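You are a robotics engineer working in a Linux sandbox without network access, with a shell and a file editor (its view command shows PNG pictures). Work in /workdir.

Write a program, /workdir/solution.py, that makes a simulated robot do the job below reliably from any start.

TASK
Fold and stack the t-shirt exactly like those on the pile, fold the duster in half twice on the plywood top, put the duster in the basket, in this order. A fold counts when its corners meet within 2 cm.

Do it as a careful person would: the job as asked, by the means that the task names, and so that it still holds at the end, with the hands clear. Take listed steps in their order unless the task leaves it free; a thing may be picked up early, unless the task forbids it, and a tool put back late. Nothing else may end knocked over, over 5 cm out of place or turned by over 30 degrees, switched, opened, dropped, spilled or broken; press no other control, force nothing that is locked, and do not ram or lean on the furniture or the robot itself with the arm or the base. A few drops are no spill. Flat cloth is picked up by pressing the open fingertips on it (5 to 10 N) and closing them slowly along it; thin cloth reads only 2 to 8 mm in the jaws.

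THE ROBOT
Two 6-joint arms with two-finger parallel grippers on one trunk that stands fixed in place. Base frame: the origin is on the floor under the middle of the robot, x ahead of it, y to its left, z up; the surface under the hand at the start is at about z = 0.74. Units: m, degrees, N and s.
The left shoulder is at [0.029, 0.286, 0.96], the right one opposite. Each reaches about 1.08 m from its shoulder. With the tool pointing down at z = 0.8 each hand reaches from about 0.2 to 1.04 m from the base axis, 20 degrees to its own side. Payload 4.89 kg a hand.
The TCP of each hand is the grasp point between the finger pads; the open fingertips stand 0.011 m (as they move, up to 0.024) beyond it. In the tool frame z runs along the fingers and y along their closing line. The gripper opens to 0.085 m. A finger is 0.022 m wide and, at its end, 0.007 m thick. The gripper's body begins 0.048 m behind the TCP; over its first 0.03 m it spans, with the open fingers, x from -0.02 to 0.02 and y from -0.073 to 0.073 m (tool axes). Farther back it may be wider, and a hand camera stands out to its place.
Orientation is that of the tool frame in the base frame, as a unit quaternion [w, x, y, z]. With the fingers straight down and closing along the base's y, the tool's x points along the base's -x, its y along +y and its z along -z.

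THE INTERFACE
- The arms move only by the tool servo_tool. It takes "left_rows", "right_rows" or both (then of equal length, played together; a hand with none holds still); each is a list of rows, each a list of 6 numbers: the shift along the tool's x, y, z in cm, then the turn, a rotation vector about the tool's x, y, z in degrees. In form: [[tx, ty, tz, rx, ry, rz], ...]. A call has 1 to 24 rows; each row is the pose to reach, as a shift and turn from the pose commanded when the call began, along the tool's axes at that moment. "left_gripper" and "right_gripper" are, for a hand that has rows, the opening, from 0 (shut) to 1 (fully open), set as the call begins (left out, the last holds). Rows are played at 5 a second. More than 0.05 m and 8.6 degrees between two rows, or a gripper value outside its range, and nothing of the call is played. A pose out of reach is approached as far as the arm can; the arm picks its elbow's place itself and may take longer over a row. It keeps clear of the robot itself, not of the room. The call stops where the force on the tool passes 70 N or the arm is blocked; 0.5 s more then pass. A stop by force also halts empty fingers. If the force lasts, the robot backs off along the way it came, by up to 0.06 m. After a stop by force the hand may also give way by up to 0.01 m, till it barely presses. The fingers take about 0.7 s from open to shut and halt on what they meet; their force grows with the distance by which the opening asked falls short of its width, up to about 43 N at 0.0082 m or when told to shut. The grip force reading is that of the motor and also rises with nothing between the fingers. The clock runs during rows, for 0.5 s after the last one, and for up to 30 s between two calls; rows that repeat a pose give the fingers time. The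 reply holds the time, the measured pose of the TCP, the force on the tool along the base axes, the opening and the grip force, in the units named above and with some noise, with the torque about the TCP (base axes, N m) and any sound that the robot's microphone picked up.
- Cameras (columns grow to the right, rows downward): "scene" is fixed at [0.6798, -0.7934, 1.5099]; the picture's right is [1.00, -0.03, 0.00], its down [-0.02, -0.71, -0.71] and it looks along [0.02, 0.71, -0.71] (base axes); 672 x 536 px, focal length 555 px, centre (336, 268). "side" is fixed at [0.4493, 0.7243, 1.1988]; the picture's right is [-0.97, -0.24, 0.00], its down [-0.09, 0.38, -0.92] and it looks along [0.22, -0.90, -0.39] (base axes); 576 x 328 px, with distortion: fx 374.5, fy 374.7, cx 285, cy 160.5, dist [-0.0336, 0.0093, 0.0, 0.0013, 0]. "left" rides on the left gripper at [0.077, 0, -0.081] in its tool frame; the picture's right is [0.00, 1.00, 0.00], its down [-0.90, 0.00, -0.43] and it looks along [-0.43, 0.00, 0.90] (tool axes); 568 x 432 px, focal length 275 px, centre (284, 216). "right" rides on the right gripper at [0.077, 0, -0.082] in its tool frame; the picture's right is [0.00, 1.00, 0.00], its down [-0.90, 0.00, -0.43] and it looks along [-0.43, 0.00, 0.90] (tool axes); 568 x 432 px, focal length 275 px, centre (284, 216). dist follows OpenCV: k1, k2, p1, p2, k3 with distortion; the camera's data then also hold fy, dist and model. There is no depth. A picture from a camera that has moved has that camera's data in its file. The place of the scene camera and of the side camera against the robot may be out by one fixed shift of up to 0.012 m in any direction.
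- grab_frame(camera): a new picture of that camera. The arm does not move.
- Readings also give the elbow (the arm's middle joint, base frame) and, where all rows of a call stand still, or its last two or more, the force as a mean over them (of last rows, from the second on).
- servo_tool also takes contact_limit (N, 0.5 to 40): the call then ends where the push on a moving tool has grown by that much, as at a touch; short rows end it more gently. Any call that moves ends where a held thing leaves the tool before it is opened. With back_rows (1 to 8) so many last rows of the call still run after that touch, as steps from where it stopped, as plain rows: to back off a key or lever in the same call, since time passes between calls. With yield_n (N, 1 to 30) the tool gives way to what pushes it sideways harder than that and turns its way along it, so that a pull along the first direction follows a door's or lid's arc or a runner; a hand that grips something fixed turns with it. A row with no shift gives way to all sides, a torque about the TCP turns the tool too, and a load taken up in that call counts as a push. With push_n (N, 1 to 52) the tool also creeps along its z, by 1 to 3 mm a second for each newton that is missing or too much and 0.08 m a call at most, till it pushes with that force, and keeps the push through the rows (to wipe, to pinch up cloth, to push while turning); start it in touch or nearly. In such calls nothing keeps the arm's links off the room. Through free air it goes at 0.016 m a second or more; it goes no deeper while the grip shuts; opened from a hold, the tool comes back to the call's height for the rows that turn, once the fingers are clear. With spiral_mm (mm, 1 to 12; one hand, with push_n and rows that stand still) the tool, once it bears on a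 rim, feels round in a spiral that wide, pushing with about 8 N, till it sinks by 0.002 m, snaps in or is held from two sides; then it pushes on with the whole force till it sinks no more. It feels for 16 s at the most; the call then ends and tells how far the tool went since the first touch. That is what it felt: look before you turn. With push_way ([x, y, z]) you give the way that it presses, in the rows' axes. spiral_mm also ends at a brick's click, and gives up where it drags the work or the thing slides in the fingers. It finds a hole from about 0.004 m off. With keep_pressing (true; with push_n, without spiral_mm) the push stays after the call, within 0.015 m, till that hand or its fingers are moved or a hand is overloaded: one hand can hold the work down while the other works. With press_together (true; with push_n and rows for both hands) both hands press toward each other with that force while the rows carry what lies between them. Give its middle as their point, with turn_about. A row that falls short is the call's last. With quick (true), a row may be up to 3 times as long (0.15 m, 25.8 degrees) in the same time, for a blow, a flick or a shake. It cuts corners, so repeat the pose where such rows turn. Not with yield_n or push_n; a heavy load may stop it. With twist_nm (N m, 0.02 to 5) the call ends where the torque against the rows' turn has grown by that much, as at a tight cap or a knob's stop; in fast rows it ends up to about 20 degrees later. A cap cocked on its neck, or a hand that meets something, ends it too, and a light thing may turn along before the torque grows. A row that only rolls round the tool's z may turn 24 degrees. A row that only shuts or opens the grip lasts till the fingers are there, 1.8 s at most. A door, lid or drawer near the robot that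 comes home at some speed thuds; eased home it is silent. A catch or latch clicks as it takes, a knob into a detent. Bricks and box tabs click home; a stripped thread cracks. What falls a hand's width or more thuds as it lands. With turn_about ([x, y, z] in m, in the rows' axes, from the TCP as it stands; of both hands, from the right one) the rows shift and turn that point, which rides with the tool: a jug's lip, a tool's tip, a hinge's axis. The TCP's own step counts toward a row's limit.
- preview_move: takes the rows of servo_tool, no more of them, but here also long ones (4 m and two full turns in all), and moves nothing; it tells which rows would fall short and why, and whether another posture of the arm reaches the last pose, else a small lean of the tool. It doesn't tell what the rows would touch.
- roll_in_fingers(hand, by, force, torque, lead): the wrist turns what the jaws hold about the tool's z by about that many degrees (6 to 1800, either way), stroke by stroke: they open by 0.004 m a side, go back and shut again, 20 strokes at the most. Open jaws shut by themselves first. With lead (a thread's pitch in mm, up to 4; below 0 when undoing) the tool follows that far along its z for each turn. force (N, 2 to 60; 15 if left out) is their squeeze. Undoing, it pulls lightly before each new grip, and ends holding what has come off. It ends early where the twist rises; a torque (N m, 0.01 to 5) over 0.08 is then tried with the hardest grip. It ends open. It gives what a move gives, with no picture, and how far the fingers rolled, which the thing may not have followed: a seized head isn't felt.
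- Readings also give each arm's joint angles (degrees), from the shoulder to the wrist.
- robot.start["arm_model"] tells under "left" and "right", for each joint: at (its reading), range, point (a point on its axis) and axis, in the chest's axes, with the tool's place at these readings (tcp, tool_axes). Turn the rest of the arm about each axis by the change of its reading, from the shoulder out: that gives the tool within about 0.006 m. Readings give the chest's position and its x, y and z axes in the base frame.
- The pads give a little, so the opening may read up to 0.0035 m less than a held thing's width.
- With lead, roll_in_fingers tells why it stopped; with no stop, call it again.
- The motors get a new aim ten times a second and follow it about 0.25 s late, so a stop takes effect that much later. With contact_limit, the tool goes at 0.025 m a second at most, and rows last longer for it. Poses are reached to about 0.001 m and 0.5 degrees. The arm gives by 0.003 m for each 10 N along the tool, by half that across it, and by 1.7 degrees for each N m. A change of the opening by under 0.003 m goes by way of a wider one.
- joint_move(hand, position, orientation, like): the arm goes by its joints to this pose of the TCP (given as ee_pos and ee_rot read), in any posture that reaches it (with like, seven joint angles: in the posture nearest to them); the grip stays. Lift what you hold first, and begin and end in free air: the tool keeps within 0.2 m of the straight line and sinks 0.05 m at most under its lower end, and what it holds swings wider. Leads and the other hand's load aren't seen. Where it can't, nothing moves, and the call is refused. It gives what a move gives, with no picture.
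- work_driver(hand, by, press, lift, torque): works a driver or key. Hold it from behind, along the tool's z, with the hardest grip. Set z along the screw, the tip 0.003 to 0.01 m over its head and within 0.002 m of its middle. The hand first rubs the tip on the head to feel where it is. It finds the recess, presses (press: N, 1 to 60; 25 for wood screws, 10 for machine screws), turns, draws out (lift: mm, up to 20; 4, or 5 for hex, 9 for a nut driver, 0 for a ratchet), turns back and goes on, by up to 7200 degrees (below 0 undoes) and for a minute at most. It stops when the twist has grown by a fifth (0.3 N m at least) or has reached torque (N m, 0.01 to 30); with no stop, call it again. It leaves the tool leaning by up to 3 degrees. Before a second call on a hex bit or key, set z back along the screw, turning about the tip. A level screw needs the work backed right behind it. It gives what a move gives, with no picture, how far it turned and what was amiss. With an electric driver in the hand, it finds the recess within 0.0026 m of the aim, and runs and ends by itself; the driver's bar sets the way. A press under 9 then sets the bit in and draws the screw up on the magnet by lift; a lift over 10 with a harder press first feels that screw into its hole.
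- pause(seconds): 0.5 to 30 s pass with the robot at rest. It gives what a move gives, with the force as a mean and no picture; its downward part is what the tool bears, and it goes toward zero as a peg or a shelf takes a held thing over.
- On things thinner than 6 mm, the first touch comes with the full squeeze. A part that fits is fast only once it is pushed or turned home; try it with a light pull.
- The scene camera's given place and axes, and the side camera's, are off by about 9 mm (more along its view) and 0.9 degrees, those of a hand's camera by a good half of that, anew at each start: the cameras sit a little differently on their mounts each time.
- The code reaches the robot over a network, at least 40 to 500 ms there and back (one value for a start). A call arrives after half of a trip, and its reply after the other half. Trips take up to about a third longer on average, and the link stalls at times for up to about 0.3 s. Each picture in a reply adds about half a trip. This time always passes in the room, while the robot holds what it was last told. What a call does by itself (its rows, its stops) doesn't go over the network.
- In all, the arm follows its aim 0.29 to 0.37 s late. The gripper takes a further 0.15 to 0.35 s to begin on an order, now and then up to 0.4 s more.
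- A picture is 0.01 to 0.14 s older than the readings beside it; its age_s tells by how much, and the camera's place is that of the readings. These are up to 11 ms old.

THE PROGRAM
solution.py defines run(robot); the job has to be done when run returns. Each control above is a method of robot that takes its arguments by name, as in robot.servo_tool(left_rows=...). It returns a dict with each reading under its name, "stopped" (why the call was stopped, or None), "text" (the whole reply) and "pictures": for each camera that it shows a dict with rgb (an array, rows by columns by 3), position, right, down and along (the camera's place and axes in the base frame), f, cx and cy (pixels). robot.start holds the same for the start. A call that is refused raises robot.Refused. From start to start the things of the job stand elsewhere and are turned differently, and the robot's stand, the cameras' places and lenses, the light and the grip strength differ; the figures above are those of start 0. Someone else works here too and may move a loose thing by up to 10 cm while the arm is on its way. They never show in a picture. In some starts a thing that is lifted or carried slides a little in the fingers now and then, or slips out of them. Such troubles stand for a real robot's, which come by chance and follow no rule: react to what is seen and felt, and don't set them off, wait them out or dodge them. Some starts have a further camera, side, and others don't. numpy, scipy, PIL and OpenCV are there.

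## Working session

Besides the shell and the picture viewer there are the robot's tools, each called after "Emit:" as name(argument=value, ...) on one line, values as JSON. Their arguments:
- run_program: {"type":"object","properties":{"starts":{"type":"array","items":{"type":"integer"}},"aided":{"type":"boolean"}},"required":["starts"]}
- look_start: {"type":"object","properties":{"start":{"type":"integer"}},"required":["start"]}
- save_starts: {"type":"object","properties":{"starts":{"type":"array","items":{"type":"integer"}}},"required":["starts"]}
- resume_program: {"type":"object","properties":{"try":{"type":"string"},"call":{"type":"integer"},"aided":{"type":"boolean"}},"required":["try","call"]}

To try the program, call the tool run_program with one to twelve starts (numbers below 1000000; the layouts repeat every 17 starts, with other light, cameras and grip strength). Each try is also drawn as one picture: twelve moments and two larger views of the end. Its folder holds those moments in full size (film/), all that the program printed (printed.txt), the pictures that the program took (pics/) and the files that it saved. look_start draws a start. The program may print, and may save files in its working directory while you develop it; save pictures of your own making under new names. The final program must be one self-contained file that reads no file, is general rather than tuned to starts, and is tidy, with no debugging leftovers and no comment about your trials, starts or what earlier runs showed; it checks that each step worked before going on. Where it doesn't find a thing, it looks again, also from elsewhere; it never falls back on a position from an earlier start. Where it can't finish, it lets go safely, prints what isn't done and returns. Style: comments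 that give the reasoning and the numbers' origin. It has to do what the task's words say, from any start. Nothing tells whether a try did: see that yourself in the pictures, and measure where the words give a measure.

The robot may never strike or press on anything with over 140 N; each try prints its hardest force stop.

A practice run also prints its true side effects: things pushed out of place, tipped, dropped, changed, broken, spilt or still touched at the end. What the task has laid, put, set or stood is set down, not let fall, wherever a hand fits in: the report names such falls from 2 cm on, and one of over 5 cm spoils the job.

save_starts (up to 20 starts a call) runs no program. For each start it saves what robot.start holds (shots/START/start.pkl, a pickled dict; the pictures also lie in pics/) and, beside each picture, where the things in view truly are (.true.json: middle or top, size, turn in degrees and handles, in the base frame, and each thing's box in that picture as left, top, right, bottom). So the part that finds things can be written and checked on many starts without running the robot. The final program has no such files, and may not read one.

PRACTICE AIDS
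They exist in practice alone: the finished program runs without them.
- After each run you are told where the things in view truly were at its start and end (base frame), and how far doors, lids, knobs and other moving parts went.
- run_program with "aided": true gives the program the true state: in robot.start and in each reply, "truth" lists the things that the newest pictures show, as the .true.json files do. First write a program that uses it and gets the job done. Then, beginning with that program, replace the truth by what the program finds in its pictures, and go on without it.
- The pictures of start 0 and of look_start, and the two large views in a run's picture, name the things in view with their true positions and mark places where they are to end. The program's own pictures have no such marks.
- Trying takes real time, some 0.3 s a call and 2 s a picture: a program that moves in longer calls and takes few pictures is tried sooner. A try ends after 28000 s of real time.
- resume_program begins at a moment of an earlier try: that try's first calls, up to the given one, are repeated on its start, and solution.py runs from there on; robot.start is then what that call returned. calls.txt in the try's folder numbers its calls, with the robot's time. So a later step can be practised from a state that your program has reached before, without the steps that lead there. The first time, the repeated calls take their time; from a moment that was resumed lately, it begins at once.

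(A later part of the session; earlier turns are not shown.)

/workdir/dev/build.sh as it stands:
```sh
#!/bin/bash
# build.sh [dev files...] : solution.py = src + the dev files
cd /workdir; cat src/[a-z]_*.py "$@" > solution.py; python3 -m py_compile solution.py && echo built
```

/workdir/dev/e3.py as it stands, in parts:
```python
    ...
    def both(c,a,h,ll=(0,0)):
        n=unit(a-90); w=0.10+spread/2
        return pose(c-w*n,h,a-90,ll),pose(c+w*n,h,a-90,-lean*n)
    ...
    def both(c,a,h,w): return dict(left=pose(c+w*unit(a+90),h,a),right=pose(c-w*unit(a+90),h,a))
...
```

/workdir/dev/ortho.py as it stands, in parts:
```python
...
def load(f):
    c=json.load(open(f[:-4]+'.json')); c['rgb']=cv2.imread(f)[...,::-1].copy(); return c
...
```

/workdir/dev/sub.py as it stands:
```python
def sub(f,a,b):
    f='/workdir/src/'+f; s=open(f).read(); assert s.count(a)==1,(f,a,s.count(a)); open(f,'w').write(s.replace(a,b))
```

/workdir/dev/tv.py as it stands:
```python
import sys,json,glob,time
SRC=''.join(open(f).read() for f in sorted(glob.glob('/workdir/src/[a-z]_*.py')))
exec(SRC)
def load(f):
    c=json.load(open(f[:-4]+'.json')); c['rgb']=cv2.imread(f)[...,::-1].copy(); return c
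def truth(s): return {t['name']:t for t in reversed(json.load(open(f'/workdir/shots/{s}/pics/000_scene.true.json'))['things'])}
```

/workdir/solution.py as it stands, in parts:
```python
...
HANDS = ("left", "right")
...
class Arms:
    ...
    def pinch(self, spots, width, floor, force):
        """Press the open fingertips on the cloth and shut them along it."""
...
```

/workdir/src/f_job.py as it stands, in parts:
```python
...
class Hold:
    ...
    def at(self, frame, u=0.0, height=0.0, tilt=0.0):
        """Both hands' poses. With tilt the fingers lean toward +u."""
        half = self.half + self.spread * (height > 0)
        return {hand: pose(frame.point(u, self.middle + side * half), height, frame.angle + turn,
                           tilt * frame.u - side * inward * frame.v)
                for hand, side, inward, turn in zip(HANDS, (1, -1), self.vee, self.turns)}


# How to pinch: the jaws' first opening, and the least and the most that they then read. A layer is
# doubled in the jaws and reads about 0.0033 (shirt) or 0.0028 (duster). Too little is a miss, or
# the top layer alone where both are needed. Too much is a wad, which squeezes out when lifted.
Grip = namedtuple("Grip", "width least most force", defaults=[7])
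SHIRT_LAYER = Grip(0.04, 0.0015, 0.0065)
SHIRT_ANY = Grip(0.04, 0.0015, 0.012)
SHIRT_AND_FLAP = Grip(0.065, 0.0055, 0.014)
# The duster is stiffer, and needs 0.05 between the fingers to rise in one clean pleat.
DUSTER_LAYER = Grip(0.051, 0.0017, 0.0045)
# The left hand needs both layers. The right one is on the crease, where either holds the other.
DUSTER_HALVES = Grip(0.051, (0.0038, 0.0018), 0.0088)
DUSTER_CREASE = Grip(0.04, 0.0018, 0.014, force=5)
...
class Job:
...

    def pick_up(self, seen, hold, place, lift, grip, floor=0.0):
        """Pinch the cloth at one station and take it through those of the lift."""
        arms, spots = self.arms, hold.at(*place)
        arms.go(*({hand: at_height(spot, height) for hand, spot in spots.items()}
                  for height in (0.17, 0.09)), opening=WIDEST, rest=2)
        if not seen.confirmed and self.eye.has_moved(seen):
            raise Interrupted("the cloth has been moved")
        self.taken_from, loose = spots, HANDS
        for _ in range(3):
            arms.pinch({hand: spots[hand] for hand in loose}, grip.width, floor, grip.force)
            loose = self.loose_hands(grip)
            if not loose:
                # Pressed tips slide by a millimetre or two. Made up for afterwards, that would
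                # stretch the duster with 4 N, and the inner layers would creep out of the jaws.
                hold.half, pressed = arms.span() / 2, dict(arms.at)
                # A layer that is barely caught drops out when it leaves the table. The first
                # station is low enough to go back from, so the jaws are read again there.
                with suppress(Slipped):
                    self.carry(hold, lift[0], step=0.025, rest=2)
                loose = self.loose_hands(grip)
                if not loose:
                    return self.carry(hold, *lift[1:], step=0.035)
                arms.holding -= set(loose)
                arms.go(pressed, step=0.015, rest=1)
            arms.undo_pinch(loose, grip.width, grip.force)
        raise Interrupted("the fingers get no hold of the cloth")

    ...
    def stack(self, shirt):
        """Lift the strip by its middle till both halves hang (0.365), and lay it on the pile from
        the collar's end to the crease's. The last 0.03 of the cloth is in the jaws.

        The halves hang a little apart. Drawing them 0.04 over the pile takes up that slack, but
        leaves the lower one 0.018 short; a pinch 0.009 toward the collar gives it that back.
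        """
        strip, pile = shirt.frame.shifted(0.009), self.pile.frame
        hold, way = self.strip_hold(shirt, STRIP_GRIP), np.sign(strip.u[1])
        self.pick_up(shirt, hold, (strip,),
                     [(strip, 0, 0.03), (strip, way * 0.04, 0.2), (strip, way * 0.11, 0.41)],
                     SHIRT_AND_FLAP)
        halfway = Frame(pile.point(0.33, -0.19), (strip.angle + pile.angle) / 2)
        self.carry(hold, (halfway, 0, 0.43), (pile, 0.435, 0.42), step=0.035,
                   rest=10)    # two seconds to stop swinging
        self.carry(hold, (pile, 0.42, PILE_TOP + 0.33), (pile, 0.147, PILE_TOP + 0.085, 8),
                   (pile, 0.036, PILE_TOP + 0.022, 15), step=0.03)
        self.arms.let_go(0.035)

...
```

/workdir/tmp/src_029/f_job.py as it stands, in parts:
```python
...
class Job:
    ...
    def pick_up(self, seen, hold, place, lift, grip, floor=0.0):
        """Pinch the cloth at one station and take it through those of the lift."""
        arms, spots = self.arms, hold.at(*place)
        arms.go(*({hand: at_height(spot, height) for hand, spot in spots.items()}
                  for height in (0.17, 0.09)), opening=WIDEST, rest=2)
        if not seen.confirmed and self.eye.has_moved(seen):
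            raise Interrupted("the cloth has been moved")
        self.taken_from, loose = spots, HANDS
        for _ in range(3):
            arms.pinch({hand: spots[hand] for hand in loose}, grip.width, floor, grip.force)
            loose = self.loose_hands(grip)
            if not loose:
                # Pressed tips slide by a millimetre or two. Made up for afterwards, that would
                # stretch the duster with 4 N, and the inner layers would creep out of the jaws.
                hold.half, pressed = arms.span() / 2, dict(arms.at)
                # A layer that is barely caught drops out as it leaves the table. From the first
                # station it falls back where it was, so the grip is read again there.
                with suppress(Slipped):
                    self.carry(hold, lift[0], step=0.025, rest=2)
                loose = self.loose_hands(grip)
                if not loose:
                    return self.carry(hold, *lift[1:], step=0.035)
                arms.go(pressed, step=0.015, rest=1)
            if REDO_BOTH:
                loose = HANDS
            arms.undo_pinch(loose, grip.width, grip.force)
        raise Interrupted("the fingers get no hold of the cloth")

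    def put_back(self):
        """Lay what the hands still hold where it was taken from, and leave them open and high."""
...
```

View /workdir/tmp/m.png

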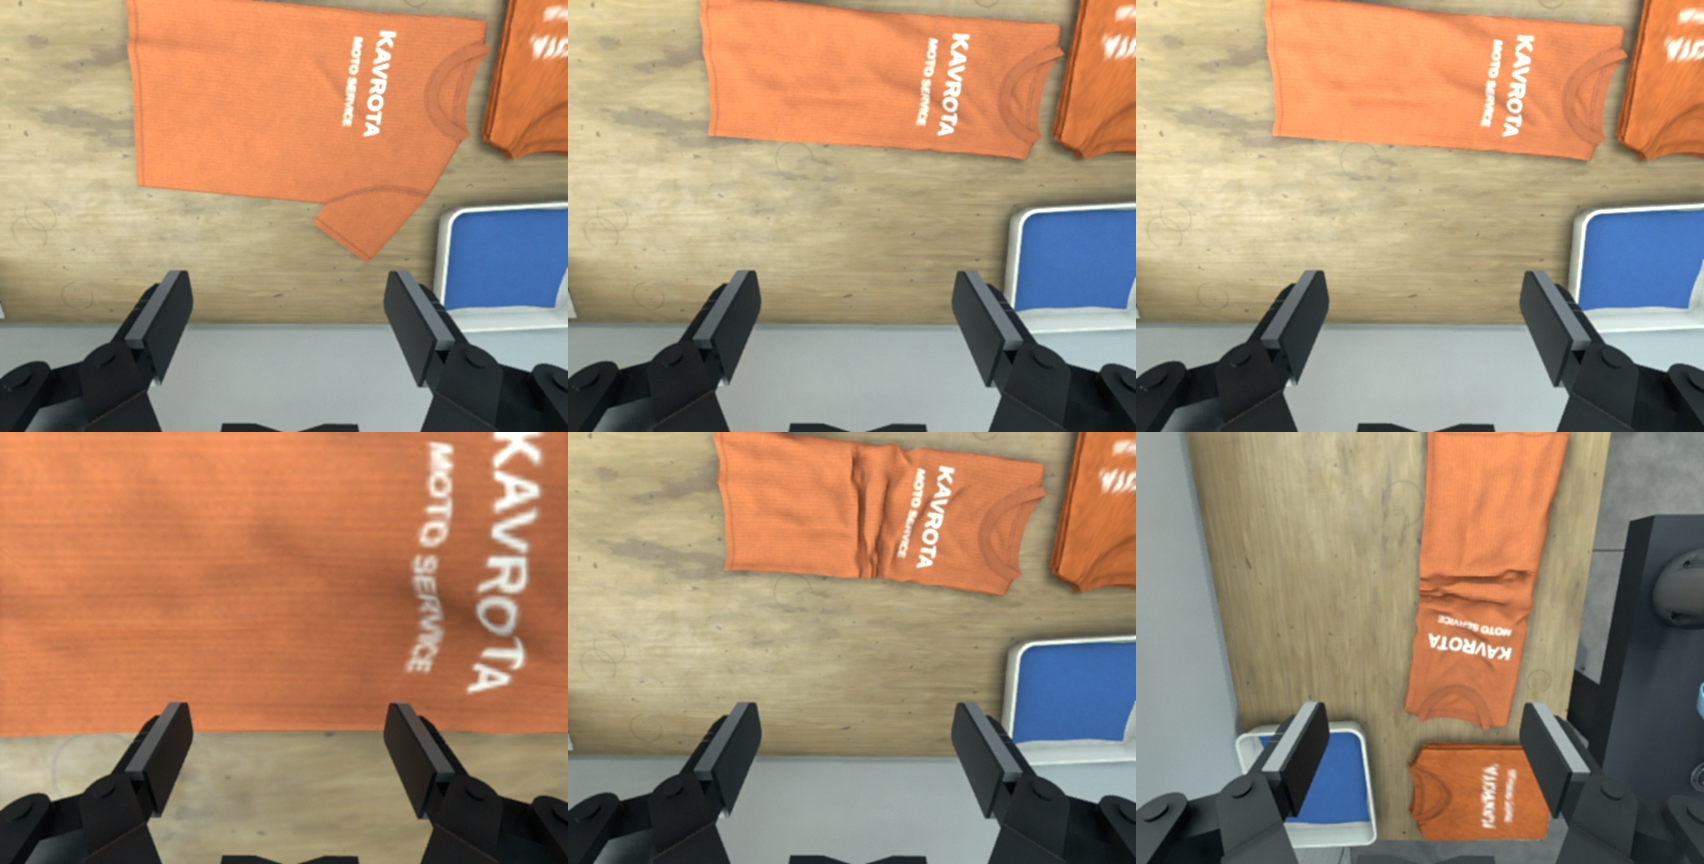

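```bash
cd /workdir; cp -r src tmp/src_039; python3 - <<'E'
exec(open('/workdir/dev/sub.py').read())
sub('f_job.py','''                for hand, side, inward, turn in zip(HANDS, (1, -1), self.vee, self.turns)}

''','''                for hand, side, inward, turn in zip(HANDS, (1, -1), self.vee, self.turns)}

    def move_out(self, hands, by):
        """Shift these hands' places outward along the crease."""
        left, right = (by * (hand in hands) for hand in HANDS)
        self.half += (left + right) / 2
        self.middle += (left - right) / 2

''')
sub('f_job.py','''Grip = namedtuple("Grip", "width least most force", defaults=[7])''','''Grip = namedtuple("Grip", "width least most force outward", defaults=[7, 0.0])''')
sub('f_job.py','''SHIRT_AND_FLAP = Grip(0.065, 0.0055, 0.014)
''','''SHIRT_AND_FLAP = Grip(0.065, 0.0055, 0.014)
# Where the flap stays behind, the hand presses harder and nearer to the crease that joins it to the
# top layer. The second time it is only 0.027 from that crease, and the top layer may carry both.
FLAP_RETRIES = [Grip(0.065, least, 0.014, force=9, outward=0.016) for least in (0.0055, 0.0015)]
''')
sub('f_job.py','''    def pick_up(self, seen, hold, place, lift, grip, floor=0.0):''','''    def pick_up(self, seen, hold, place, lift, first_grip, floor=0.0, retries=None):''')
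sub('f_job.py','''        self.taken_from, loose = spots, HANDS
        for _ in range(3):
            arms.pinch(''','''        loose = HANDS
        for grip in (first_grip, *(retries or [first_grip] * 2)):
            hold.move_out(loose, grip.outward)
            self.taken_from = spots = hold.at(*place)
            arms.pinch(''')
sub('f_job.py','''                     SHIRT_AND_FLAP)''','''                     SHIRT_AND_FLAP, retries=FLAP_RETRIES)''')
E
dev/build.sh; wc -l solution.py; python3 dev/m7.py 0 2>&1 | tail -5; python3 dev/m7.py 1 2>&1 | tail -5; cat dev/m7.py | head -80
```

```text
built
1084 solution.py
      !! arms: 0.023 w1-upper [-7, -20, 0, 113, 93, 90, -7.0] [7, 21, 0, 93, 108, 98, -52.0]
Done: fold and stack the t-shirt
Done: fold the duster twice
Done: put the duster in the basket
time 243 calls 91
      !! arms: 0.023 w1-upper [-7, -20, 0, 113, 93, 90, -7.0] [7, 21, 0, 93, 108, 98, -52.0]
Done: fold and stack the t-shirt
Done: fold the duster twice
Done: put the duster in the basket
time 257 calls 100
"""whole program through the mock: python3 dev/m7.py start [dx dy dangle]"""
import os,sys,json,glob; sys.path.insert(0,'/workdir/dev'); from mock import *
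exec(open('/workdir/solution.py').read()); own='Logged' in globals()
if not own: exec(open('/workdir/dev/proxy.py').read())
n=int(sys.argv[1]); os.makedirs(f'/workdir/tmp/mock_start{n}',exist_ok=True); os.chdir(f'/workdir/tmp/mock_start{n}')
find_mount=lambda *a:np.zeros(6)
T={t['name']:t for c in('scene',) for t in json.load(open(f'/workdir/shots/{n}/pics/000_{c}.true.json'))['things']}
SH={0:((0.595,-0.477),96.9),1:((0.589,-0.448),-90.5),2:((0.605,-0.483),80.5),3:((0.592,-0.436),-91.2),4:((0.598,-0.443),-101),5:((0.605,-0.48),96.3),6:((0.593,-0.48),84.8),7:((0.599,-0.482),98.3),8:((0.6,-0.478),90.7),9:((0.603,-0.438),-90.1),15:((0.593,-0.446),-81.5),16:((0.581,-0.431),-81.1)}
d=[float(a) for a in sys.argv[2:5]] or [0,0,0]
k=Frame(T['wash basket']['top'][:2],T['wash basket']['yaw']+90)
W=dict(shirt=(Frame(np.add(SH[n][0],d[:2]),SH[n][1]+d[2]),FLAT_SHIRT,0.003),duster=(k,rectangle(0.254,0.29),0.006))
O=(235,130,80); B=(60,100,190); PILE=Frame((0.25,0.091),0)
def paint(m):
    return [(PILE.world(FOLDED_SHIRT),0.04,O),(k.world(BASKET),RIM,(200,200,200))]+[(f.world(s),z,c) for (f,s,z),c in((W['shirt'],O),(W['duster'],B))]
m=Mock(n,paint)
def after(name,fn):
    old=getattr(Job,name)
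    def new(self,*seen):
        old(self,*seen); fn(self)
    setattr(Job,name,new)
def line(j):
    l,r=j.arms.at['left'][:2],j.arms.at['right'][:2]; return Frame((l+r)/2,heading(l-r)-90)
def near(j):
    up=W['shirt'][0].u[1]>0; f=line(j).shifted(SIDE-0.015,turn=90 if up else -90)
    W['shirt']=(f,shirt_shape(*((FOLDED_SIDE,OPEN_SIDE) if up else (OPEN_SIDE,FOLDED_SIDE))),0.003)
after('fold_near_side',near)
after('fold_far_side',lambda j:W.update(shirt=(W['shirt'][0],STRIP,0.003)))
after('draw_nearer',lambda j:W.update(shirt=(Frame(line(j).origin,W['shirt'][0].angle).shifted(-0.3*np.sign(W['shirt'][0].u[1])),STRIP,0.003)))
after('stack',lambda j:W.update(shirt=(PILE,FOLDED_SHIRT,0.055)))
after('fold_once',lambda j:W.update(duster=(line(j).shifted(0.06),rectangle(0.127,0.29),0.006)))
after('fold_again',lambda j:W.update(duster=(line(j).shifted(0.07),rectangle(0.145,0.127),0.006)))
after('lay_packet_again',lambda j:W.update(duster=(line(j).shifted(0.07),rectangle(0.145,0.127),0.006)))
after('carry_to_basket',lambda j:W.update(duster=(line(j).shifted(0.07),rectangle(0.145,0.127),0.012)))
m.held=lambda h:0.003 if W['shirt'][0] is PILE and np.ptp(W['duster'][1][:,0])>0.2 else 0.006
run(m if own else Logged(m)); print('time',round(m.t),'calls',m.n)
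os.system(r"grep -B1 '!!' log.txt | grep -v '^--' | sed -E 's/ F\[[^]]*\]//g; s/(\.[0-9]{3})[0-9]+/\1/g; s/\.0,/,/g; s/ o0\.[0-9]+//g' | cut -c1-190")
```

```bash
cd /workdir; sed "s/^m.held=lambda h:/m.held=lambda h:0.004 if W['shirt'][1] is STRIP else /" dev/m7.py > dev/m8.py; for n in 0 1; do python3 dev/m8.py $n 2>&1 | grep -vE "arms: 0.023" | tail -14; grep -E " shut " tmp/mock_start$n/log.txt | sed 's/F\[[^]]*\]//g' | cut -d'|' -f2- | sed -n 3,6p; done; awk 'length>100' solution.py
```

```text
      !! arms: 0.027 w1-upper [17, 17, 0, 63, 82, 88, -55.0] [11, 26, 0, 52, 76, 73, 83.0]
#82 [3s t=151.4] stack/carry/go | l [0.276, 0.194, 0.828] | r [0.275, -0.026, 0.826]
      !! range left: [ 24.  -7.   0. 159. 166.  94. -66.] [24, -7, 0, 159, 166, 94, -66.0] [42, 13, 0, 146, 182, 87, 133.0]
#83 [3s t=152.7] stack/let_go/go | l [0.276, 0.194, 0.828] | r [0.275, -0.026, 0.826]
      !! range left: [ 24.  -7.   0. 159. 166.  94. -66.] [24, -7, 0, 159, 166, 94, -66.0] [42, 13, 0, 146, 182, 87, 133.0]
#84 [3s t=154.4] stack/let_go/go | l [0.261, 0.196, 0.948] | r [0.26, -0.044, 0.946]
      !! range left: [ 26. -21.   0. 157. 150.  95. -65.] [26, -34, 0, 147, 128, 95, -65.0] [42, -13, 0, 141, 152, 87, 133.0]
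#103 [4s t=196.0] lay/let_go/go | l [0.44, -0.324, 0.897] | r [0.653, -0.447, 0.897]
      !! arms: 0.022 w1-upper [60, 64, 0, 28, 82, 113, 32.0] [-26, 19, 0, 111, 131, 65, 4.0]
#104 [4s t=200.5] <genexpr>/picture_from/go | l [0.42, 0.33, 1.096] | r [0.627, -0.247, 0.949]
Done: fold and stack the t-shirt
Done: fold the duster twice
Done: put the duster in the basket
time 265 calls 109
 l [0.368, -0.411, 0.767]  o0.004 | r [0.519, -0.419, 0.769]  o0.004
 l [0.352, -0.41, 0.767]  o0.004 | r [0.535, -0.42, 0.769]  o0.004
 l [0.336, -0.409, 0.767]  o0.004 | r [0.551, -0.421, 0.769]  o0.004
 l [0.809, 0.2, 0.771]  o0.003 | r [0.856, -0.037, 0.771]  o0.003
      !! arms: 0.015 w1-w3 [10, 25, 0, 53, 78, 85, -89.0] [19, 26, 0, 52, 80, 86, -61.0]
#92 [3s t=167.2] stack/carry/go | l [0.283, 0.197, 0.828] | r [0.284, -0.019, 0.828]
      !! range left: [ 20.  -8.   0. 160. 168.  91. -70.] [20, -8, 0, 160, 168, 91, -70.0] [48, 13, 0, 137, 163, 98, -43.0]
#93 [3s t=168.5] stack/let_go/go | l [0.283, 0.197, 0.828] | r [0.284, -0.019, 0.828]
      !! range left: [ 20.  -8.   0. 160. 168.  91. -70.] [20, -8, 0, 160, 168, 91, -70.0] [48, 13, 0, 137, 163, 98, -43.0]
#94 [3s t=170.2] stack/let_go/go | l [0.268, 0.202, 0.948] | r [0.269, -0.024, 0.948]
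      !! range left: [ 21. -24.   0. 158. 150.  91. -69.] [21, -37, 0, 149, 128, 91, -69.0] [49, -5, 0, 130, 139, 98, -42.0]
#112 [4s t=209.3] lay/let_go/go | l [0.44, -0.325, 0.897] | r [0.652, -0.447, 0.897]
#113 [4s t=213.8] <genexpr>/picture_from/go | l [0.42, 0.33, 1.096] | r [0.627, -0.247, 0.949]
      !! arms: 0.024 w1-upper [-7, -20, 0, 113, 93, 90, -7.0] [7, 21, 0, 93, 108, 98, -52.0]
Done: fold and stack the t-shirt
Done: fold the duster twice
Done: put the duster in the basket
time 279 calls 118
 l [0.558, -0.127, 0.768]  o0.004 | r [0.344, -0.12, 0.768]  o0.004
 l [0.517, -0.344, 0.768]  o0.004 | r [0.369, -0.338, 0.768]  o0.004
 l [0.532, -0.344, 0.767]  o0.004 | r [0.353, -0.338, 0.768]  o0.004
 l [0.547, -0.345, 0.767]  o0.004 | r [0.337, -0.337, 0.768]  o0.004
```

```bash
cd /workdir; python3 -c "
import pickle; s=pickle.load(open('shots/0/start.pkl','rb')); print(s['arm_model']['left']['range'])"; grep -n "range" dev/mock.py | head -3; cp -r src tmp/src_040
```

```text
[[-170.0, 170.0], [-95.0, 112.0], [0.0, 0.0], [2.0, 164.0], [-66.0, 273.0], [-170.0, 170.0], [-175.0, 175.0]]
1:"""Kinematic stand-in for the robot: checks row limits, reach, joint ranges and clearances."""
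14:        for j in range(7):
19:        q=s.q[h].copy(); rg=np.array(s.M[h]['range'])
```

Emit:
run_program(starts=[705,859,861,864])

```text
start 705: the program ran to its end; ended at 277 s after 115 calls; force stops 0; side effects: none; picture: runs/040_start705/film.png
truly, at the start (base frame, m): orange t-shirt middle [0.595, -0.445, 0.742]; duster middle [0.852, 0.065, 0.745]; plywood top top [0.63, -0.675, 0.74], turned -90.0 degrees; wash basket top [0.853, 0.064, 0.744], turned -86.0 degrees; folded orange t-shirt middle [0.434, 0.091, 0.769], turned -89.0 degrees; folded orange t-shirt middle [0.451, 0.096, 0.749], turned -91.0 degrees
truly, at the end (base frame, m): orange t-shirt middle [0.422, 0.085, 0.791]; duster middle [0.841, 0.069, 0.749]; plywood top top [0.63, -0.675, 0.74], turned -90.0 degrees; wash basket top [0.853, 0.064, 0.744], turned -86.0 degrees; basket middle [0.853, 0.064, 0.767], turned -86.0 degrees; light switch rocker middle [1.034, 0.0, 1.193], turned to 7.0 degrees (shut -7.0, open 7.0); folded orange t-shirt middle [0.433, 0.091, 0.769], turned -89.0 degrees; folded orange t-shirt middle [0.451, 0.096, 0.749], turned -91.0 degrees
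truly, parts that move: light switch rocker turns from -7 (shut) to 7 (open) degrees: 7 at the start, 7 to 7 on the way, 7 at the end
Done: fold and stack the t-shirt
Done: fold the duster twice
Done: put the duster in the basket

start 859: the program ran to its end; ended at 356 s after 130 calls; force stops 0; side effects: none; picture: runs/040_start859/film.png
truly, at the start (base frame, m): orange t-shirt middle [0.595, -0.475, 0.742]; duster middle [0.803, 0.104, 0.745]; plywood top top [0.63, -0.675, 0.74], turned -90.0 degrees; wash basket top [0.804, 0.103, 0.744], turned -91.0 degrees; basket middle [0.804, 0.103, 0.767], turned -91.0 degrees; folded orange t-shirt middle [0.434, 0.091, 0.769], turned -89.0 degrees; folded orange t-shirt middle [0.451, 0.096, 0.749], turned -91.0 degrees
truly, at the end (base frame, m): orange t-shirt middle [0.428, 0.095, 0.792]; duster middle [0.797, 0.099, 0.749]; plywood top top [0.63, -0.675, 0.74], turned -90.0 degrees; wash basket top [0.804, 0.103, 0.744], turned -91.0 degrees; basket middle [0.804, 0.103, 0.767], turned -91.0 degrees; folded orange t-shirt middle [0.433, 0.091, 0.769], turned -89.0 degrees; folded orange t-shirt middle [0.451, 0.096, 0.749], turned -91.0 degrees; light switch rocker middle [1.034, 0.0, 1.193], turned to 7.0 degrees (shut -7.0, open 7.0)
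truly, parts that move: light switch rocker turns from -7 (shut) to 7 (open) degrees: 7 at the start, 7 to 7 on the way, 7 at the end
Done: fold and stack the t-shirt
Done: fold the duster twice
Done: put the duster in the basket

start 861: the program ran to its end; ended at 301 s after 129 calls; force stops 0; side effects: none; picture: runs/040_start861/film.png
truly, at the start (base frame, m): orange t-shirt middle [0.593, -0.475, 0.742]; duster middle [0.807, 0.066, 0.745]; plywood top top [0.63, -0.675, 0.74], turned -90.0 degrees; wash basket top [0.808, 0.065, 0.744], turned -91.0 degrees
truly, at the end (base frame, m): orange t-shirt middle [0.421, 0.089, 0.791]; duster middle [0.802, 0.071, 0.749]; plywood top top [0.63, -0.675, 0.74], turned -90.0 degrees; wash basket top [0.811, 0.066, 0.744], turned -91.0 degrees; basket middle [0.811, 0.066, 0.767], turned -91.0 degrees; folded orange t-shirt middle [0.433, 0.091, 0.769], turned -89.0 degrees; folded orange t-shirt middle [0.451, 0.096, 0.749], turned -91.0 degrees; light switch rocker middle [1.034, 0.0, 1.193], turned to 7.0 degrees (shut -7.0, open 7.0)
truly, parts that move: light switch rocker turns from -7 (shut) to 7 (open) degrees: 7 at the start, 7 to 7 on the way, 7 at the end
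Done: fold and stack the t-shirt
Done: fold the duster twice
Done: put the duster in the basket

start 864: the program ran to its end; ended at 405 s after 166 calls; force stops 0; side effects: none; picture: runs/040_start864/film.png
truly, at the start (base frame, m): orange t-shirt middle [0.596, -0.475, 0.742]; duster middle [0.817, 0.083, 0.745]; plywood top top [0.63, -0.675, 0.74], turned -90.0 degrees; wash basket top [0.818, 0.081, 0.744], turned -91.0 degrees; basket middle [0.818, 0.081, 0.767], turned -91.0 degrees; folded orange t-shirt middle [0.433, 0.091, 0.769], turned -89.0 degrees; folded orange t-shirt middle [0.451, 0.096, 0.749], turned -91.0 degrees; light switch rocker middle [1.034, 0.0, 1.193], turned to 7.0 degrees (shut -7.0, open 7.0)
truly, at the end (base frame, m): orange t-shirt middle [0.426, 0.091, 0.791]; duster middle [0.808, 0.084, 0.749]; plywood top top [0.63, -0.675, 0.74], turned -90.0 degrees; wash basket top [0.829, 0.079, 0.744], turned -92.0 degrees; folded orange t-shirt middle [0.433, 0.091, 0.769], turned -89.0 degrees; folded orange t-shirt middle [0.451, 0.096, 0.749], turned -91.0 degrees
truly, parts that move: light switch rocker turns from -7 (shut) to 7 (open) degrees: 7 at the start, 7 to 7 on the way, 7 at the end
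Done: fold and stack the t-shirt
Done: fold the duster twice
put the duster in the basket: it doesn't lie as it should
Stopped: couldn't put the duster in the basket. Not done: put the duster in the basket
```

```bash
ls /workdir/runs | tail -4
```

```text
040_start705
040_start859
040_start861
040_start864
```

```bash
cd /workdir; python3 dev/clean.py stack 040 2>&1 | tail; cp tmp/m.png tmp/m_stack.png; python3 dev/clean.py duster 040 2>&1 | tail; cp tmp/m.png tmp/m_duster.png
```

```text
040_start705 [-0.9, -0.6, -3.0, -4.2, 8.3, 2.4] 106: 2 | 124: 13 | 144: 12
040_start859 [-4.2, 2.9, 1.6, 1.8, 3.1, -12.2] 127: 2 | 145: 12 | 166: 10
040_start861 [2.2, -5.2, -3.0, 9.3, 3.6, -10.1] 123: 0 | 140: 14 | 161: 15
040_start864 [0.3, -2.3, -0.5, 2.5, 13.8, -5.6] 123: 5 | 141: 14 | 161: 17 | 177: 19 | 194: 38
```

View /workdir/tmp/m_stack.png

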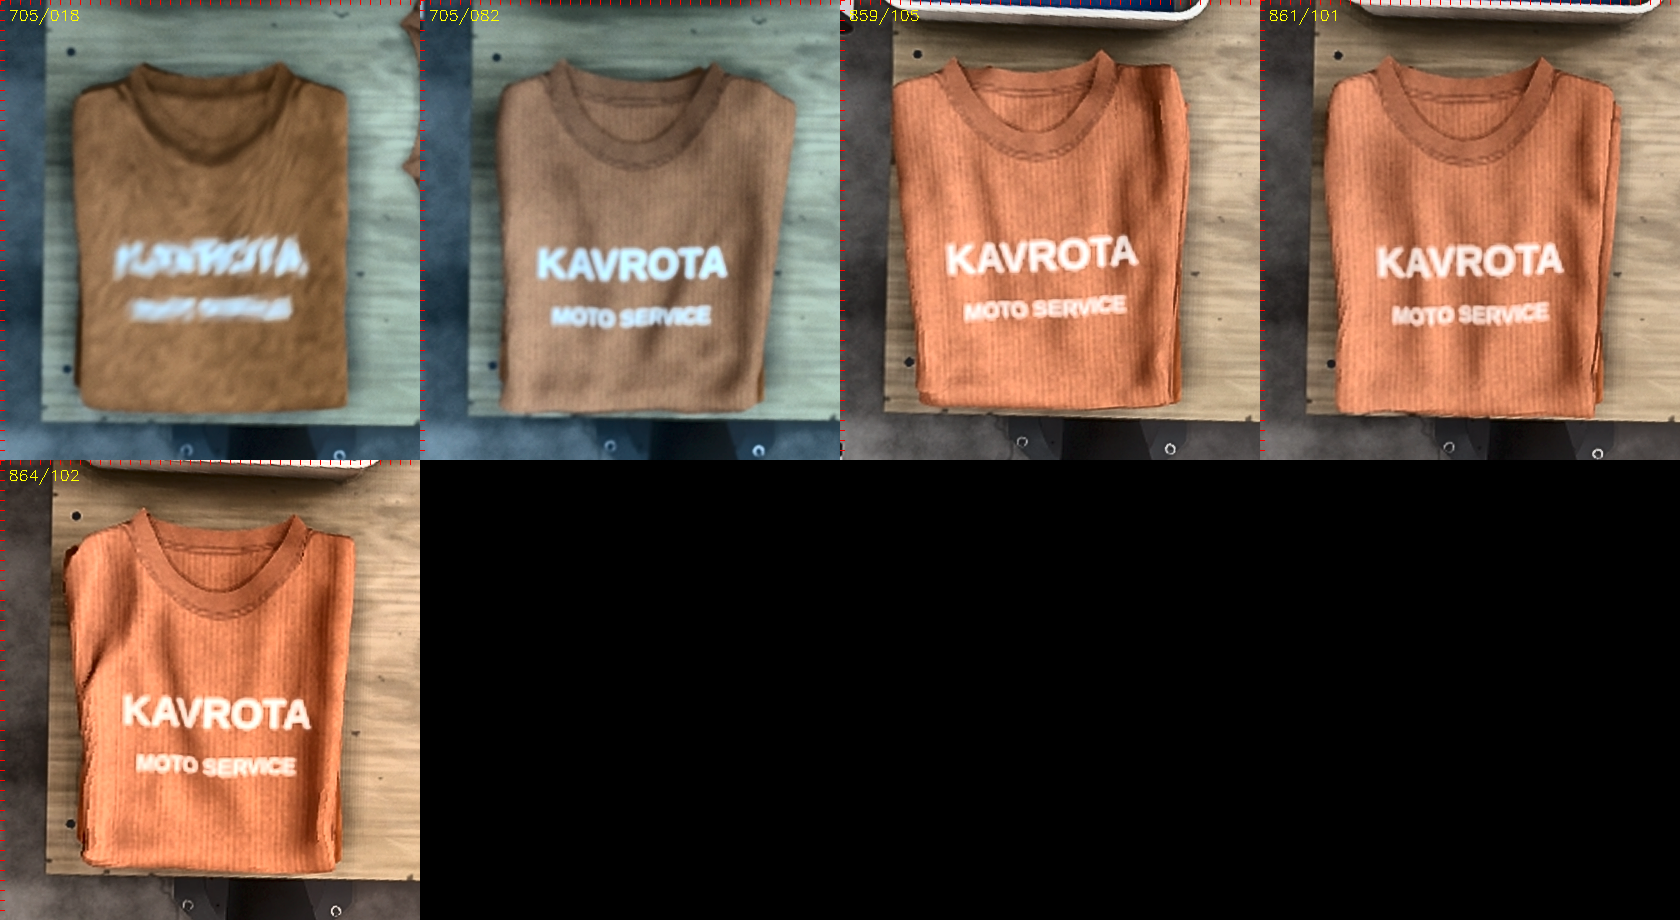

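View /workdir/tmp/m_duster.png

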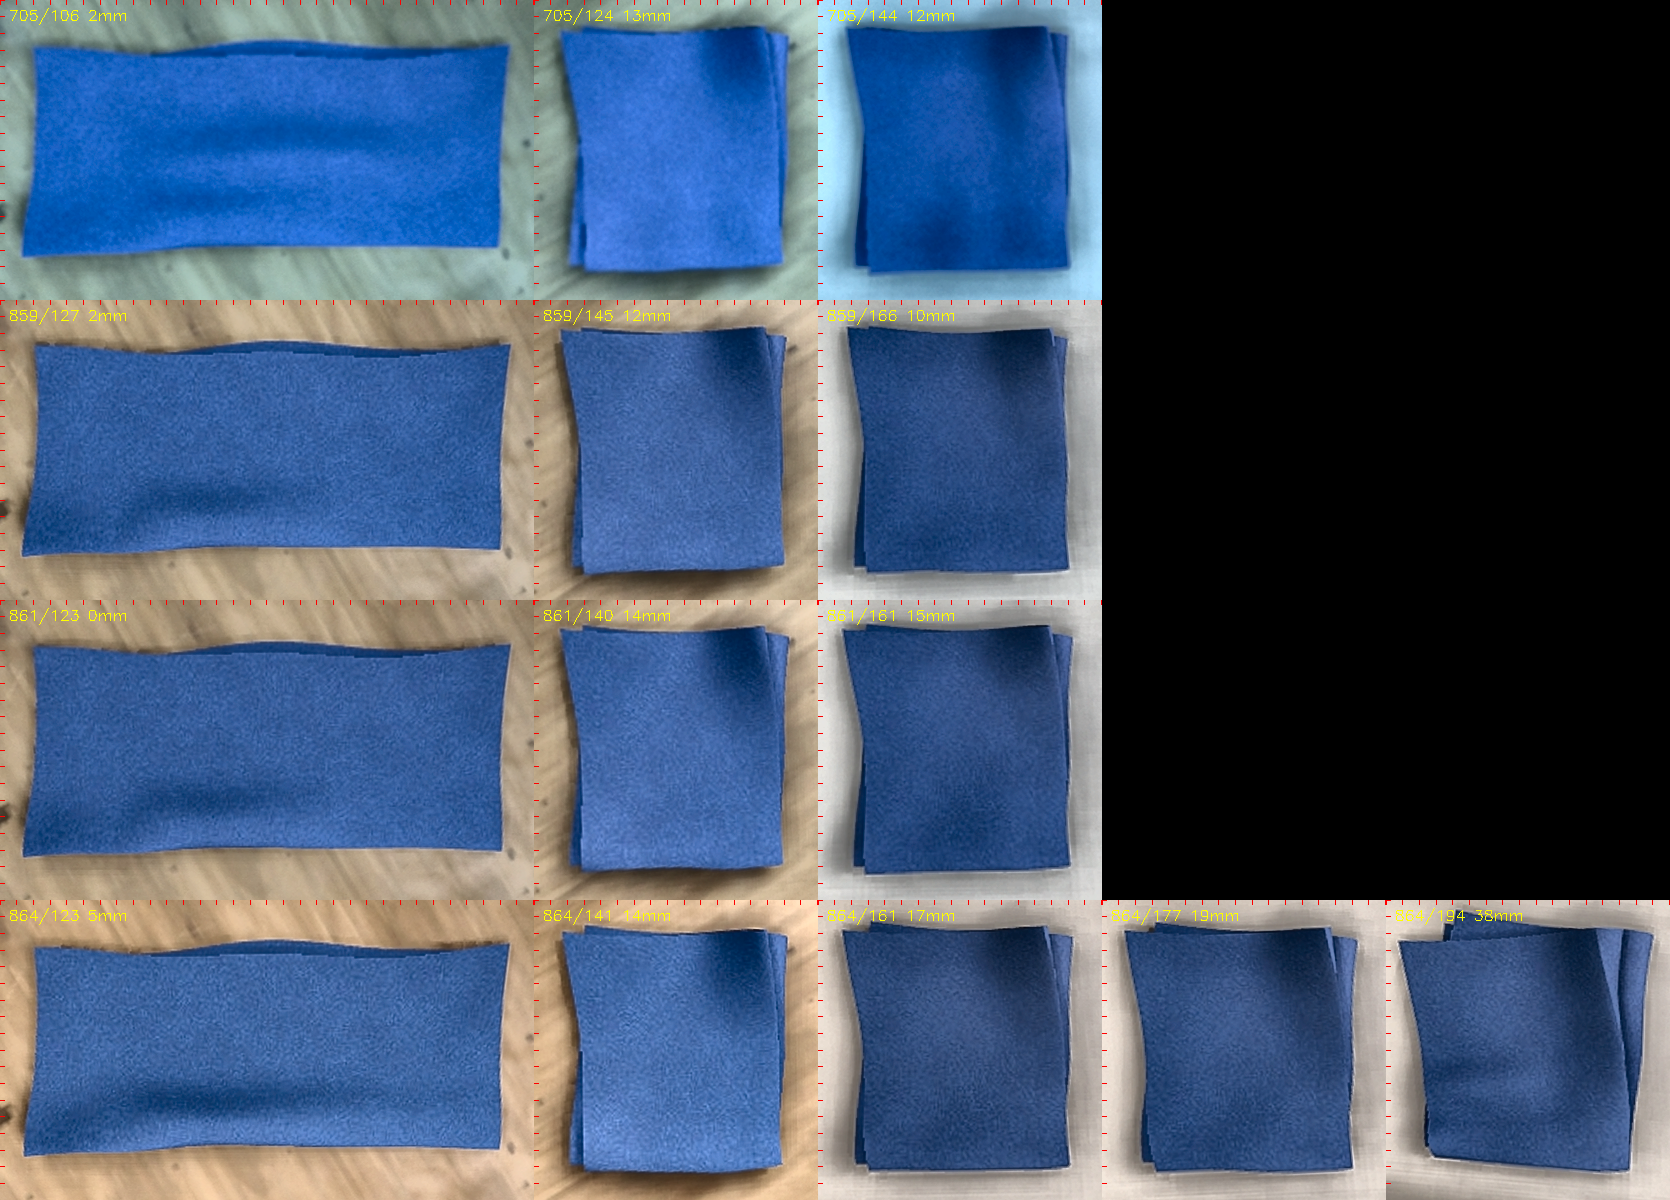

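View /workdir/runs/040_start864/film.png

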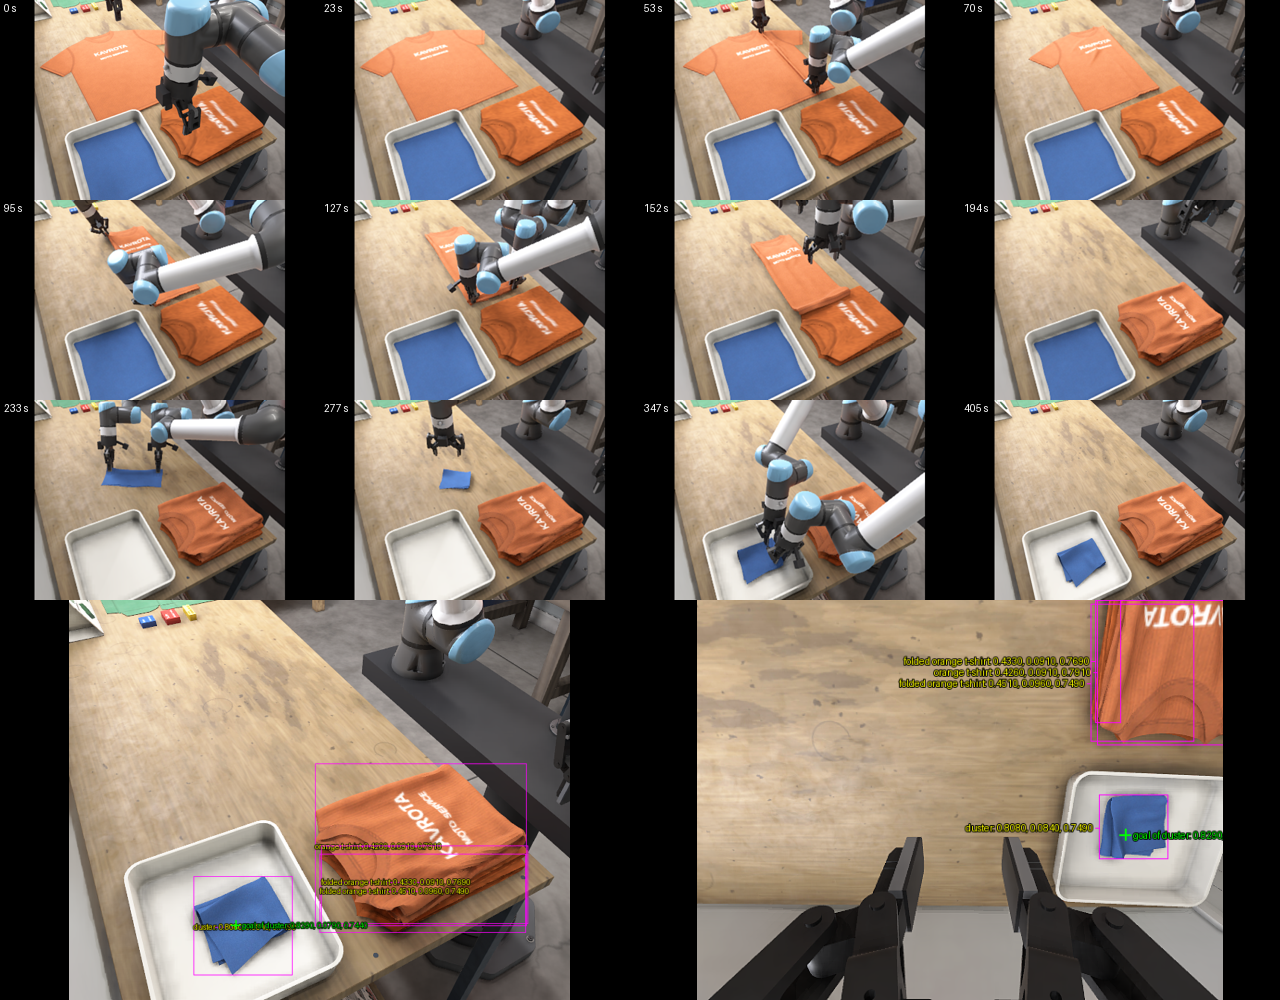

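```bash
cd /workdir; ls dev; grep -n -i -E "skew|turn=-9[0-9]|turn=-8" dev/e1*.py dev/e[0-9].py | head -20; for f in dev/e15.py dev/e16.py dev/e17.py; do echo "== $f"; cat $f; done; for s in 704 711; do grep -E "^#[0-9]+ \[" runs/037_start$s/log.txt | tail -1 | cut -c1-60; done; ls *.md notes* 2>/dev/null
```

```text
allpics.py
brief.sh
build.sh
cast.py
cg.py
clean.py
corner.py
crop.py
e1.py
e10.py
e11.py
e12.py
e13.py
e14.py
e15.py
e16.py
e17.py
e18.py
e2.py
e3.py
e4.py
e5.py
e5_good_shirt.py
e6.py
e7.py
e8.py
e9.py
edge.py
flat.py
gap.py
gaps.py
lib0.py
lib1.py
lift.py
lift2.py
low.py
m6.py
m7.py
m8.py
m9.py
mock.py
mont.py
notch.py
ortho.py
peek.py
pics.py
pk.py
proxy.py
quads.py
shape.py
snaps.py
stk.py
strips.py
sub.py
survey.py
t1.py
t2.py
t3.py
t4.py
tips.py
top.py
tri.py
tv.py
vary.py
watch.py
where.py
where2.py
x.py
dev/e11.py:9:    G.update(CORNER_GAP=0.1,SKEW=(1.5,3,4.5,6)[n%4],LONGER=(0.002,0.003,0.004,0.004)[n%4],SLANT=0.1); robot.say('vary',SKEW)
dev/e12.py:2:# provoke the inner layer's slip with a skewed first pinch, and recover
dev/e12.py:9:    skew=(4.5,6)[n%2]; both=n//2%2==1
dev/e12.py:10:    G.update(CORNER_GAP=0.1,REDO_BOTH=both); robot.say('vary',skew,both)
dev/e12.py:21:        return old_at(self,frame.shifted(0,turn=skew).shifted(0.004) if S['on'] and abs(frame.angle-PACKET_PLACE.angle)>1e-6 else frame,*a)
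dev/e12.py:22:    line,h=J.middle_line(half,turn=-90); straight=J.narrow_hold(h,FOLD_VEE,INSET).at(line)
dev/e16.py:12:    line,h=J.middle_line(half,turn=-90); hold=J.narrow_hold(h,vee=(6,8),inset=0.008)
dev/e6.py:38:    A.go(pair(F,0,0.2,half,right_turn=-90))
dev/e6.py:39:    say('   pinch',A.pinch(pair(F,0,0,half,right_turn=-90),0.045,0.004)); half+=0.002
dev/e6.py:40:    A.go(pair(F,0,0.04,half,right_turn=-90),pair(F,-0.03,0.23,half,right_turn=-90),step=0.035); snap('scene','side')
dev/e6.py:42:    A.go(pair(M,0,0.24,half,right_turn=-90),pair(L,d+0.02,0.16,half,right_turn=-90),step=0.035,rest=1); snap('scene','side')
dev/e9.py:14:        line,h=J.middle_line(half,turn=-90); hold=J.narrow_hold(h,FOLD_VEE); spots=hold.at(line)
== dev/e15.py

# duster only, with a low close-up of the four open corners
def drag_away(A):
    g=np.array([0.55,-0.74])
    A.go({'right':pose(g,0.15,90)}); A.pinch({'right':pose(g,0,90)},0.04,0,7)
    A.holding=set(); A.go({'right':pose(g+[0,-0.05],0.05,90)},{'right':pose((0.5,-1.1),0.1,90)},step=0.045); A.let_go(0.05,['right'],0.2)
def low_peek(job,robot,hand,target,eye,yaw,off=46):
    d=np.subtract(target,eye); t=np.degrees(np.arctan2(np.hypot(*d[:2]),-d[2]))
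    spot=pose(eye,eye[2],yaw,(t-off)*unit(yaw)); spot[:3]-=tool_at(spot)[1].apply([0.077,0,-0.105])
    try:
        job.arms.go({hand:at_height(spot,spot[2]+0.15)},{hand:spot},rest=2,step=0.045); robot.grab_frame(camera=hand); robot.say('   low'); job.arms.go({hand:at_height(spot,spot[2]+0.15)},step=0.045)
    except Interrupted as e: robot.say('   peek',e)
def experiment(robot):
    J=Job(robot); n=robot.number; G=globals(); A=J.arms
    s1,w,s2=[(3.5,.051,3),(-4.5,.051,-3),(3.5,.051,-3),(-4.5,.051,3),(5,.051,0),(-3,.045,0),(0,.051,0),(3.5,.056,0)][n%8]
    G.update(CORNER_GAP=0.1,DUSTER_LAYER=DUSTER_LAYER._replace(width=w)); robot.say('vary',s1,w,s2)
    old=Job.middle_line
    def line(duster,turn=0):
        f,half=old(duster,turn); return f.shifted((s2 if turn else s1)/1000),half
    Job.middle_line=staticmethod(line)
    def step(self,name,seen,find,act,find_result):
        act(seen); return find_result()
    Job.step=step
    J.eye.calibrate(); drag_away(J.arms)
    J.fold_duster()
    P=J.packet.frame; low_peek(J,robot,'right',(*P.point(0.07,0.05),0.0),(*P.point(0.26,0.05),0.118),P.angle+180)
    J.put_duster_away()
    print('all done')
def run(robot):
    robot=Logged(robot); _watch(robot)
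    try: experiment(robot)
    except Exception:
        import traceback; robot.say('      !!',traceback.format_exc()[-900:]); print('crashed, see log')
== dev/e16.py

# resume 033_start681 at call 98: the second fold of the wide-humped strip
import json
def load(f):
    c=json.load(open(f[:-4]+'.json')); c['rgb']=cv2.imread(f)[...,::-1].copy(); return c
def rebuild(robot):
    J=Job(robot); E=J.eye; d='/workdir/runs/033_start681/pics/'
    E.learn_colours(View(load(d+'015_right.png')),((0.27, 1.0), (-1.05, -0.2))); E.mount=np.load('/workdir/tmp/mount_033_start681.npy')
    E.views=lambda v:[View(load(d+f),E.mount) for f in v]
    flat=E.find_duster(0,['105_right.png'],0.016); L,W=flat.size
    half=E.find_duster(60,['124_right.png'],0.05,(L/2,W)); half.confirmed=True; del E.views
    line,h=J.middle_line(half,turn=-90); hold=J.narrow_hold(h,vee=(6,8),inset=0.008)
    J.arms.at={k:J.arms.within_reach(k,at_height(s,0.09)) for k,s in hold.at(line).items()}
    robot.say('at-measured',[np.round(J.arms.at[k]-J.arms.measured(k,J.arms.at[k][3]),4).tolist() for k in HANDS])
    return J,half,(W/2,L/2)
def snaps(robot,cams=('left','right','side')):
    def snap():
        for c in cams: robot.grab_frame(camera=c)
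    for cls,name in((Arms,'pinch'),(Job,'carry')):
        def wrapped(self,*a,_old=getattr(cls,name),**k): r=_old(self,*a,**k); snap(); return r
        setattr(cls,name,wrapped)
def run(robot):
    robot=Logged(robot); _watch(robot)
    try: experiment(robot,*rebuild(robot))
    except Exception:
        import traceback; robot.say('      !!',traceback.format_exc()[-900:]); print('crashed, see log')
== dev/e17.py

# duster only, with a low close-up of the four open corners
def drag_away(A):
    g=np.array([0.55,-0.74])
    A.go({'right':pose(g,0.15,90)}); A.pinch({'right':pose(g,0,90)},0.04,0,7)
    A.holding=set(); A.go({'right':pose(g+[0,-0.05],0.05,90)},{'right':pose((0.5,-1.1),0.1,90)},step=0.045); A.let_go(0.05,['right'],0.2)
def low_peek(job,robot,hand,target,eye,yaw,off=46):
    d=np.subtract(target,eye); t=np.degrees(np.arctan2(np.hypot(*d[:2]),-d[2]))
    spot=pose(eye,eye[2],yaw,(t-off)*unit(yaw)); spot[:3]-=tool_at(spot)[1].apply([0.077,0,-0.105])
    try:
        job.arms.go({hand:at_height(spot,spot[2]+0.15)},{hand:spot},rest=2,step=0.045); robot.grab_frame(camera=hand); robot.say('   low'); job.arms.go({hand:at_height(spot,spot[2]+0.15)},step=0.045)
    except Interrupted as e: robot.say('   peek',e)
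def experiment(robot):
    J=Job(robot); n=robot.number; G=globals(); A=J.arms
    s1,s2=[(0,-3),(1,-2),(-2,-.5),(-2,1),(1,.5),(2,1),(0,2),(-1,-2)][n%8]
    G.update(CORNER_GAP=0.2,SAFE_GAP=0.2); robot.say('vary',s1,s2)
    old=Job.pick_up
    def pick_up(self,seen,hold,place,lift,grip,floor=0.0):
        hold.spread=(s1 if grip is DUSTER_LAYER else s2)/1000; return old(self,seen,hold,place,lift,grip,floor)
    Job.pick_up=pick_up; old_carry=Job.carry
    def carry(self,hold,*st,**k):
        old_carry(self,hold,*st,**k); robot.say(f'   slack {1000*(2*hold.half-A.span()):.1f}')
        if k.get('rest')==5 and hold.half<0.08:
            for c in('left','right'): robot.grab_frame(camera=c); robot.say('   hang')
    Job.carry=carry
    def step(self,name,seen,find,act,find_result):
        act(seen); return find_result()
    Job.step=step
    J.eye.calibrate(); drag_away(J.arms)
    J.fold_duster()
    P=J.packet.frame; low_peek(J,robot,'right',(*P.point(0.07,0.05),0.0),(*P.point(0.26,0.05),0.118),P.angle+180)
    J.put_duster_away()
    print('all done')
def run(robot):
    robot=Logged(robot); _watch(robot)
    try: experiment(robot)
    except Exception:
        import traceback; robot.say('      !!',traceback.format_exc()[-900:]); print('crashed, see log')
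#85 [749s t=197.0] away/peek/go | r [0.894, -0.021, 1.05] F[
#85 [760s t=196.8] away/peek/go | r [0.886, -0.019, 1.05] F[
```

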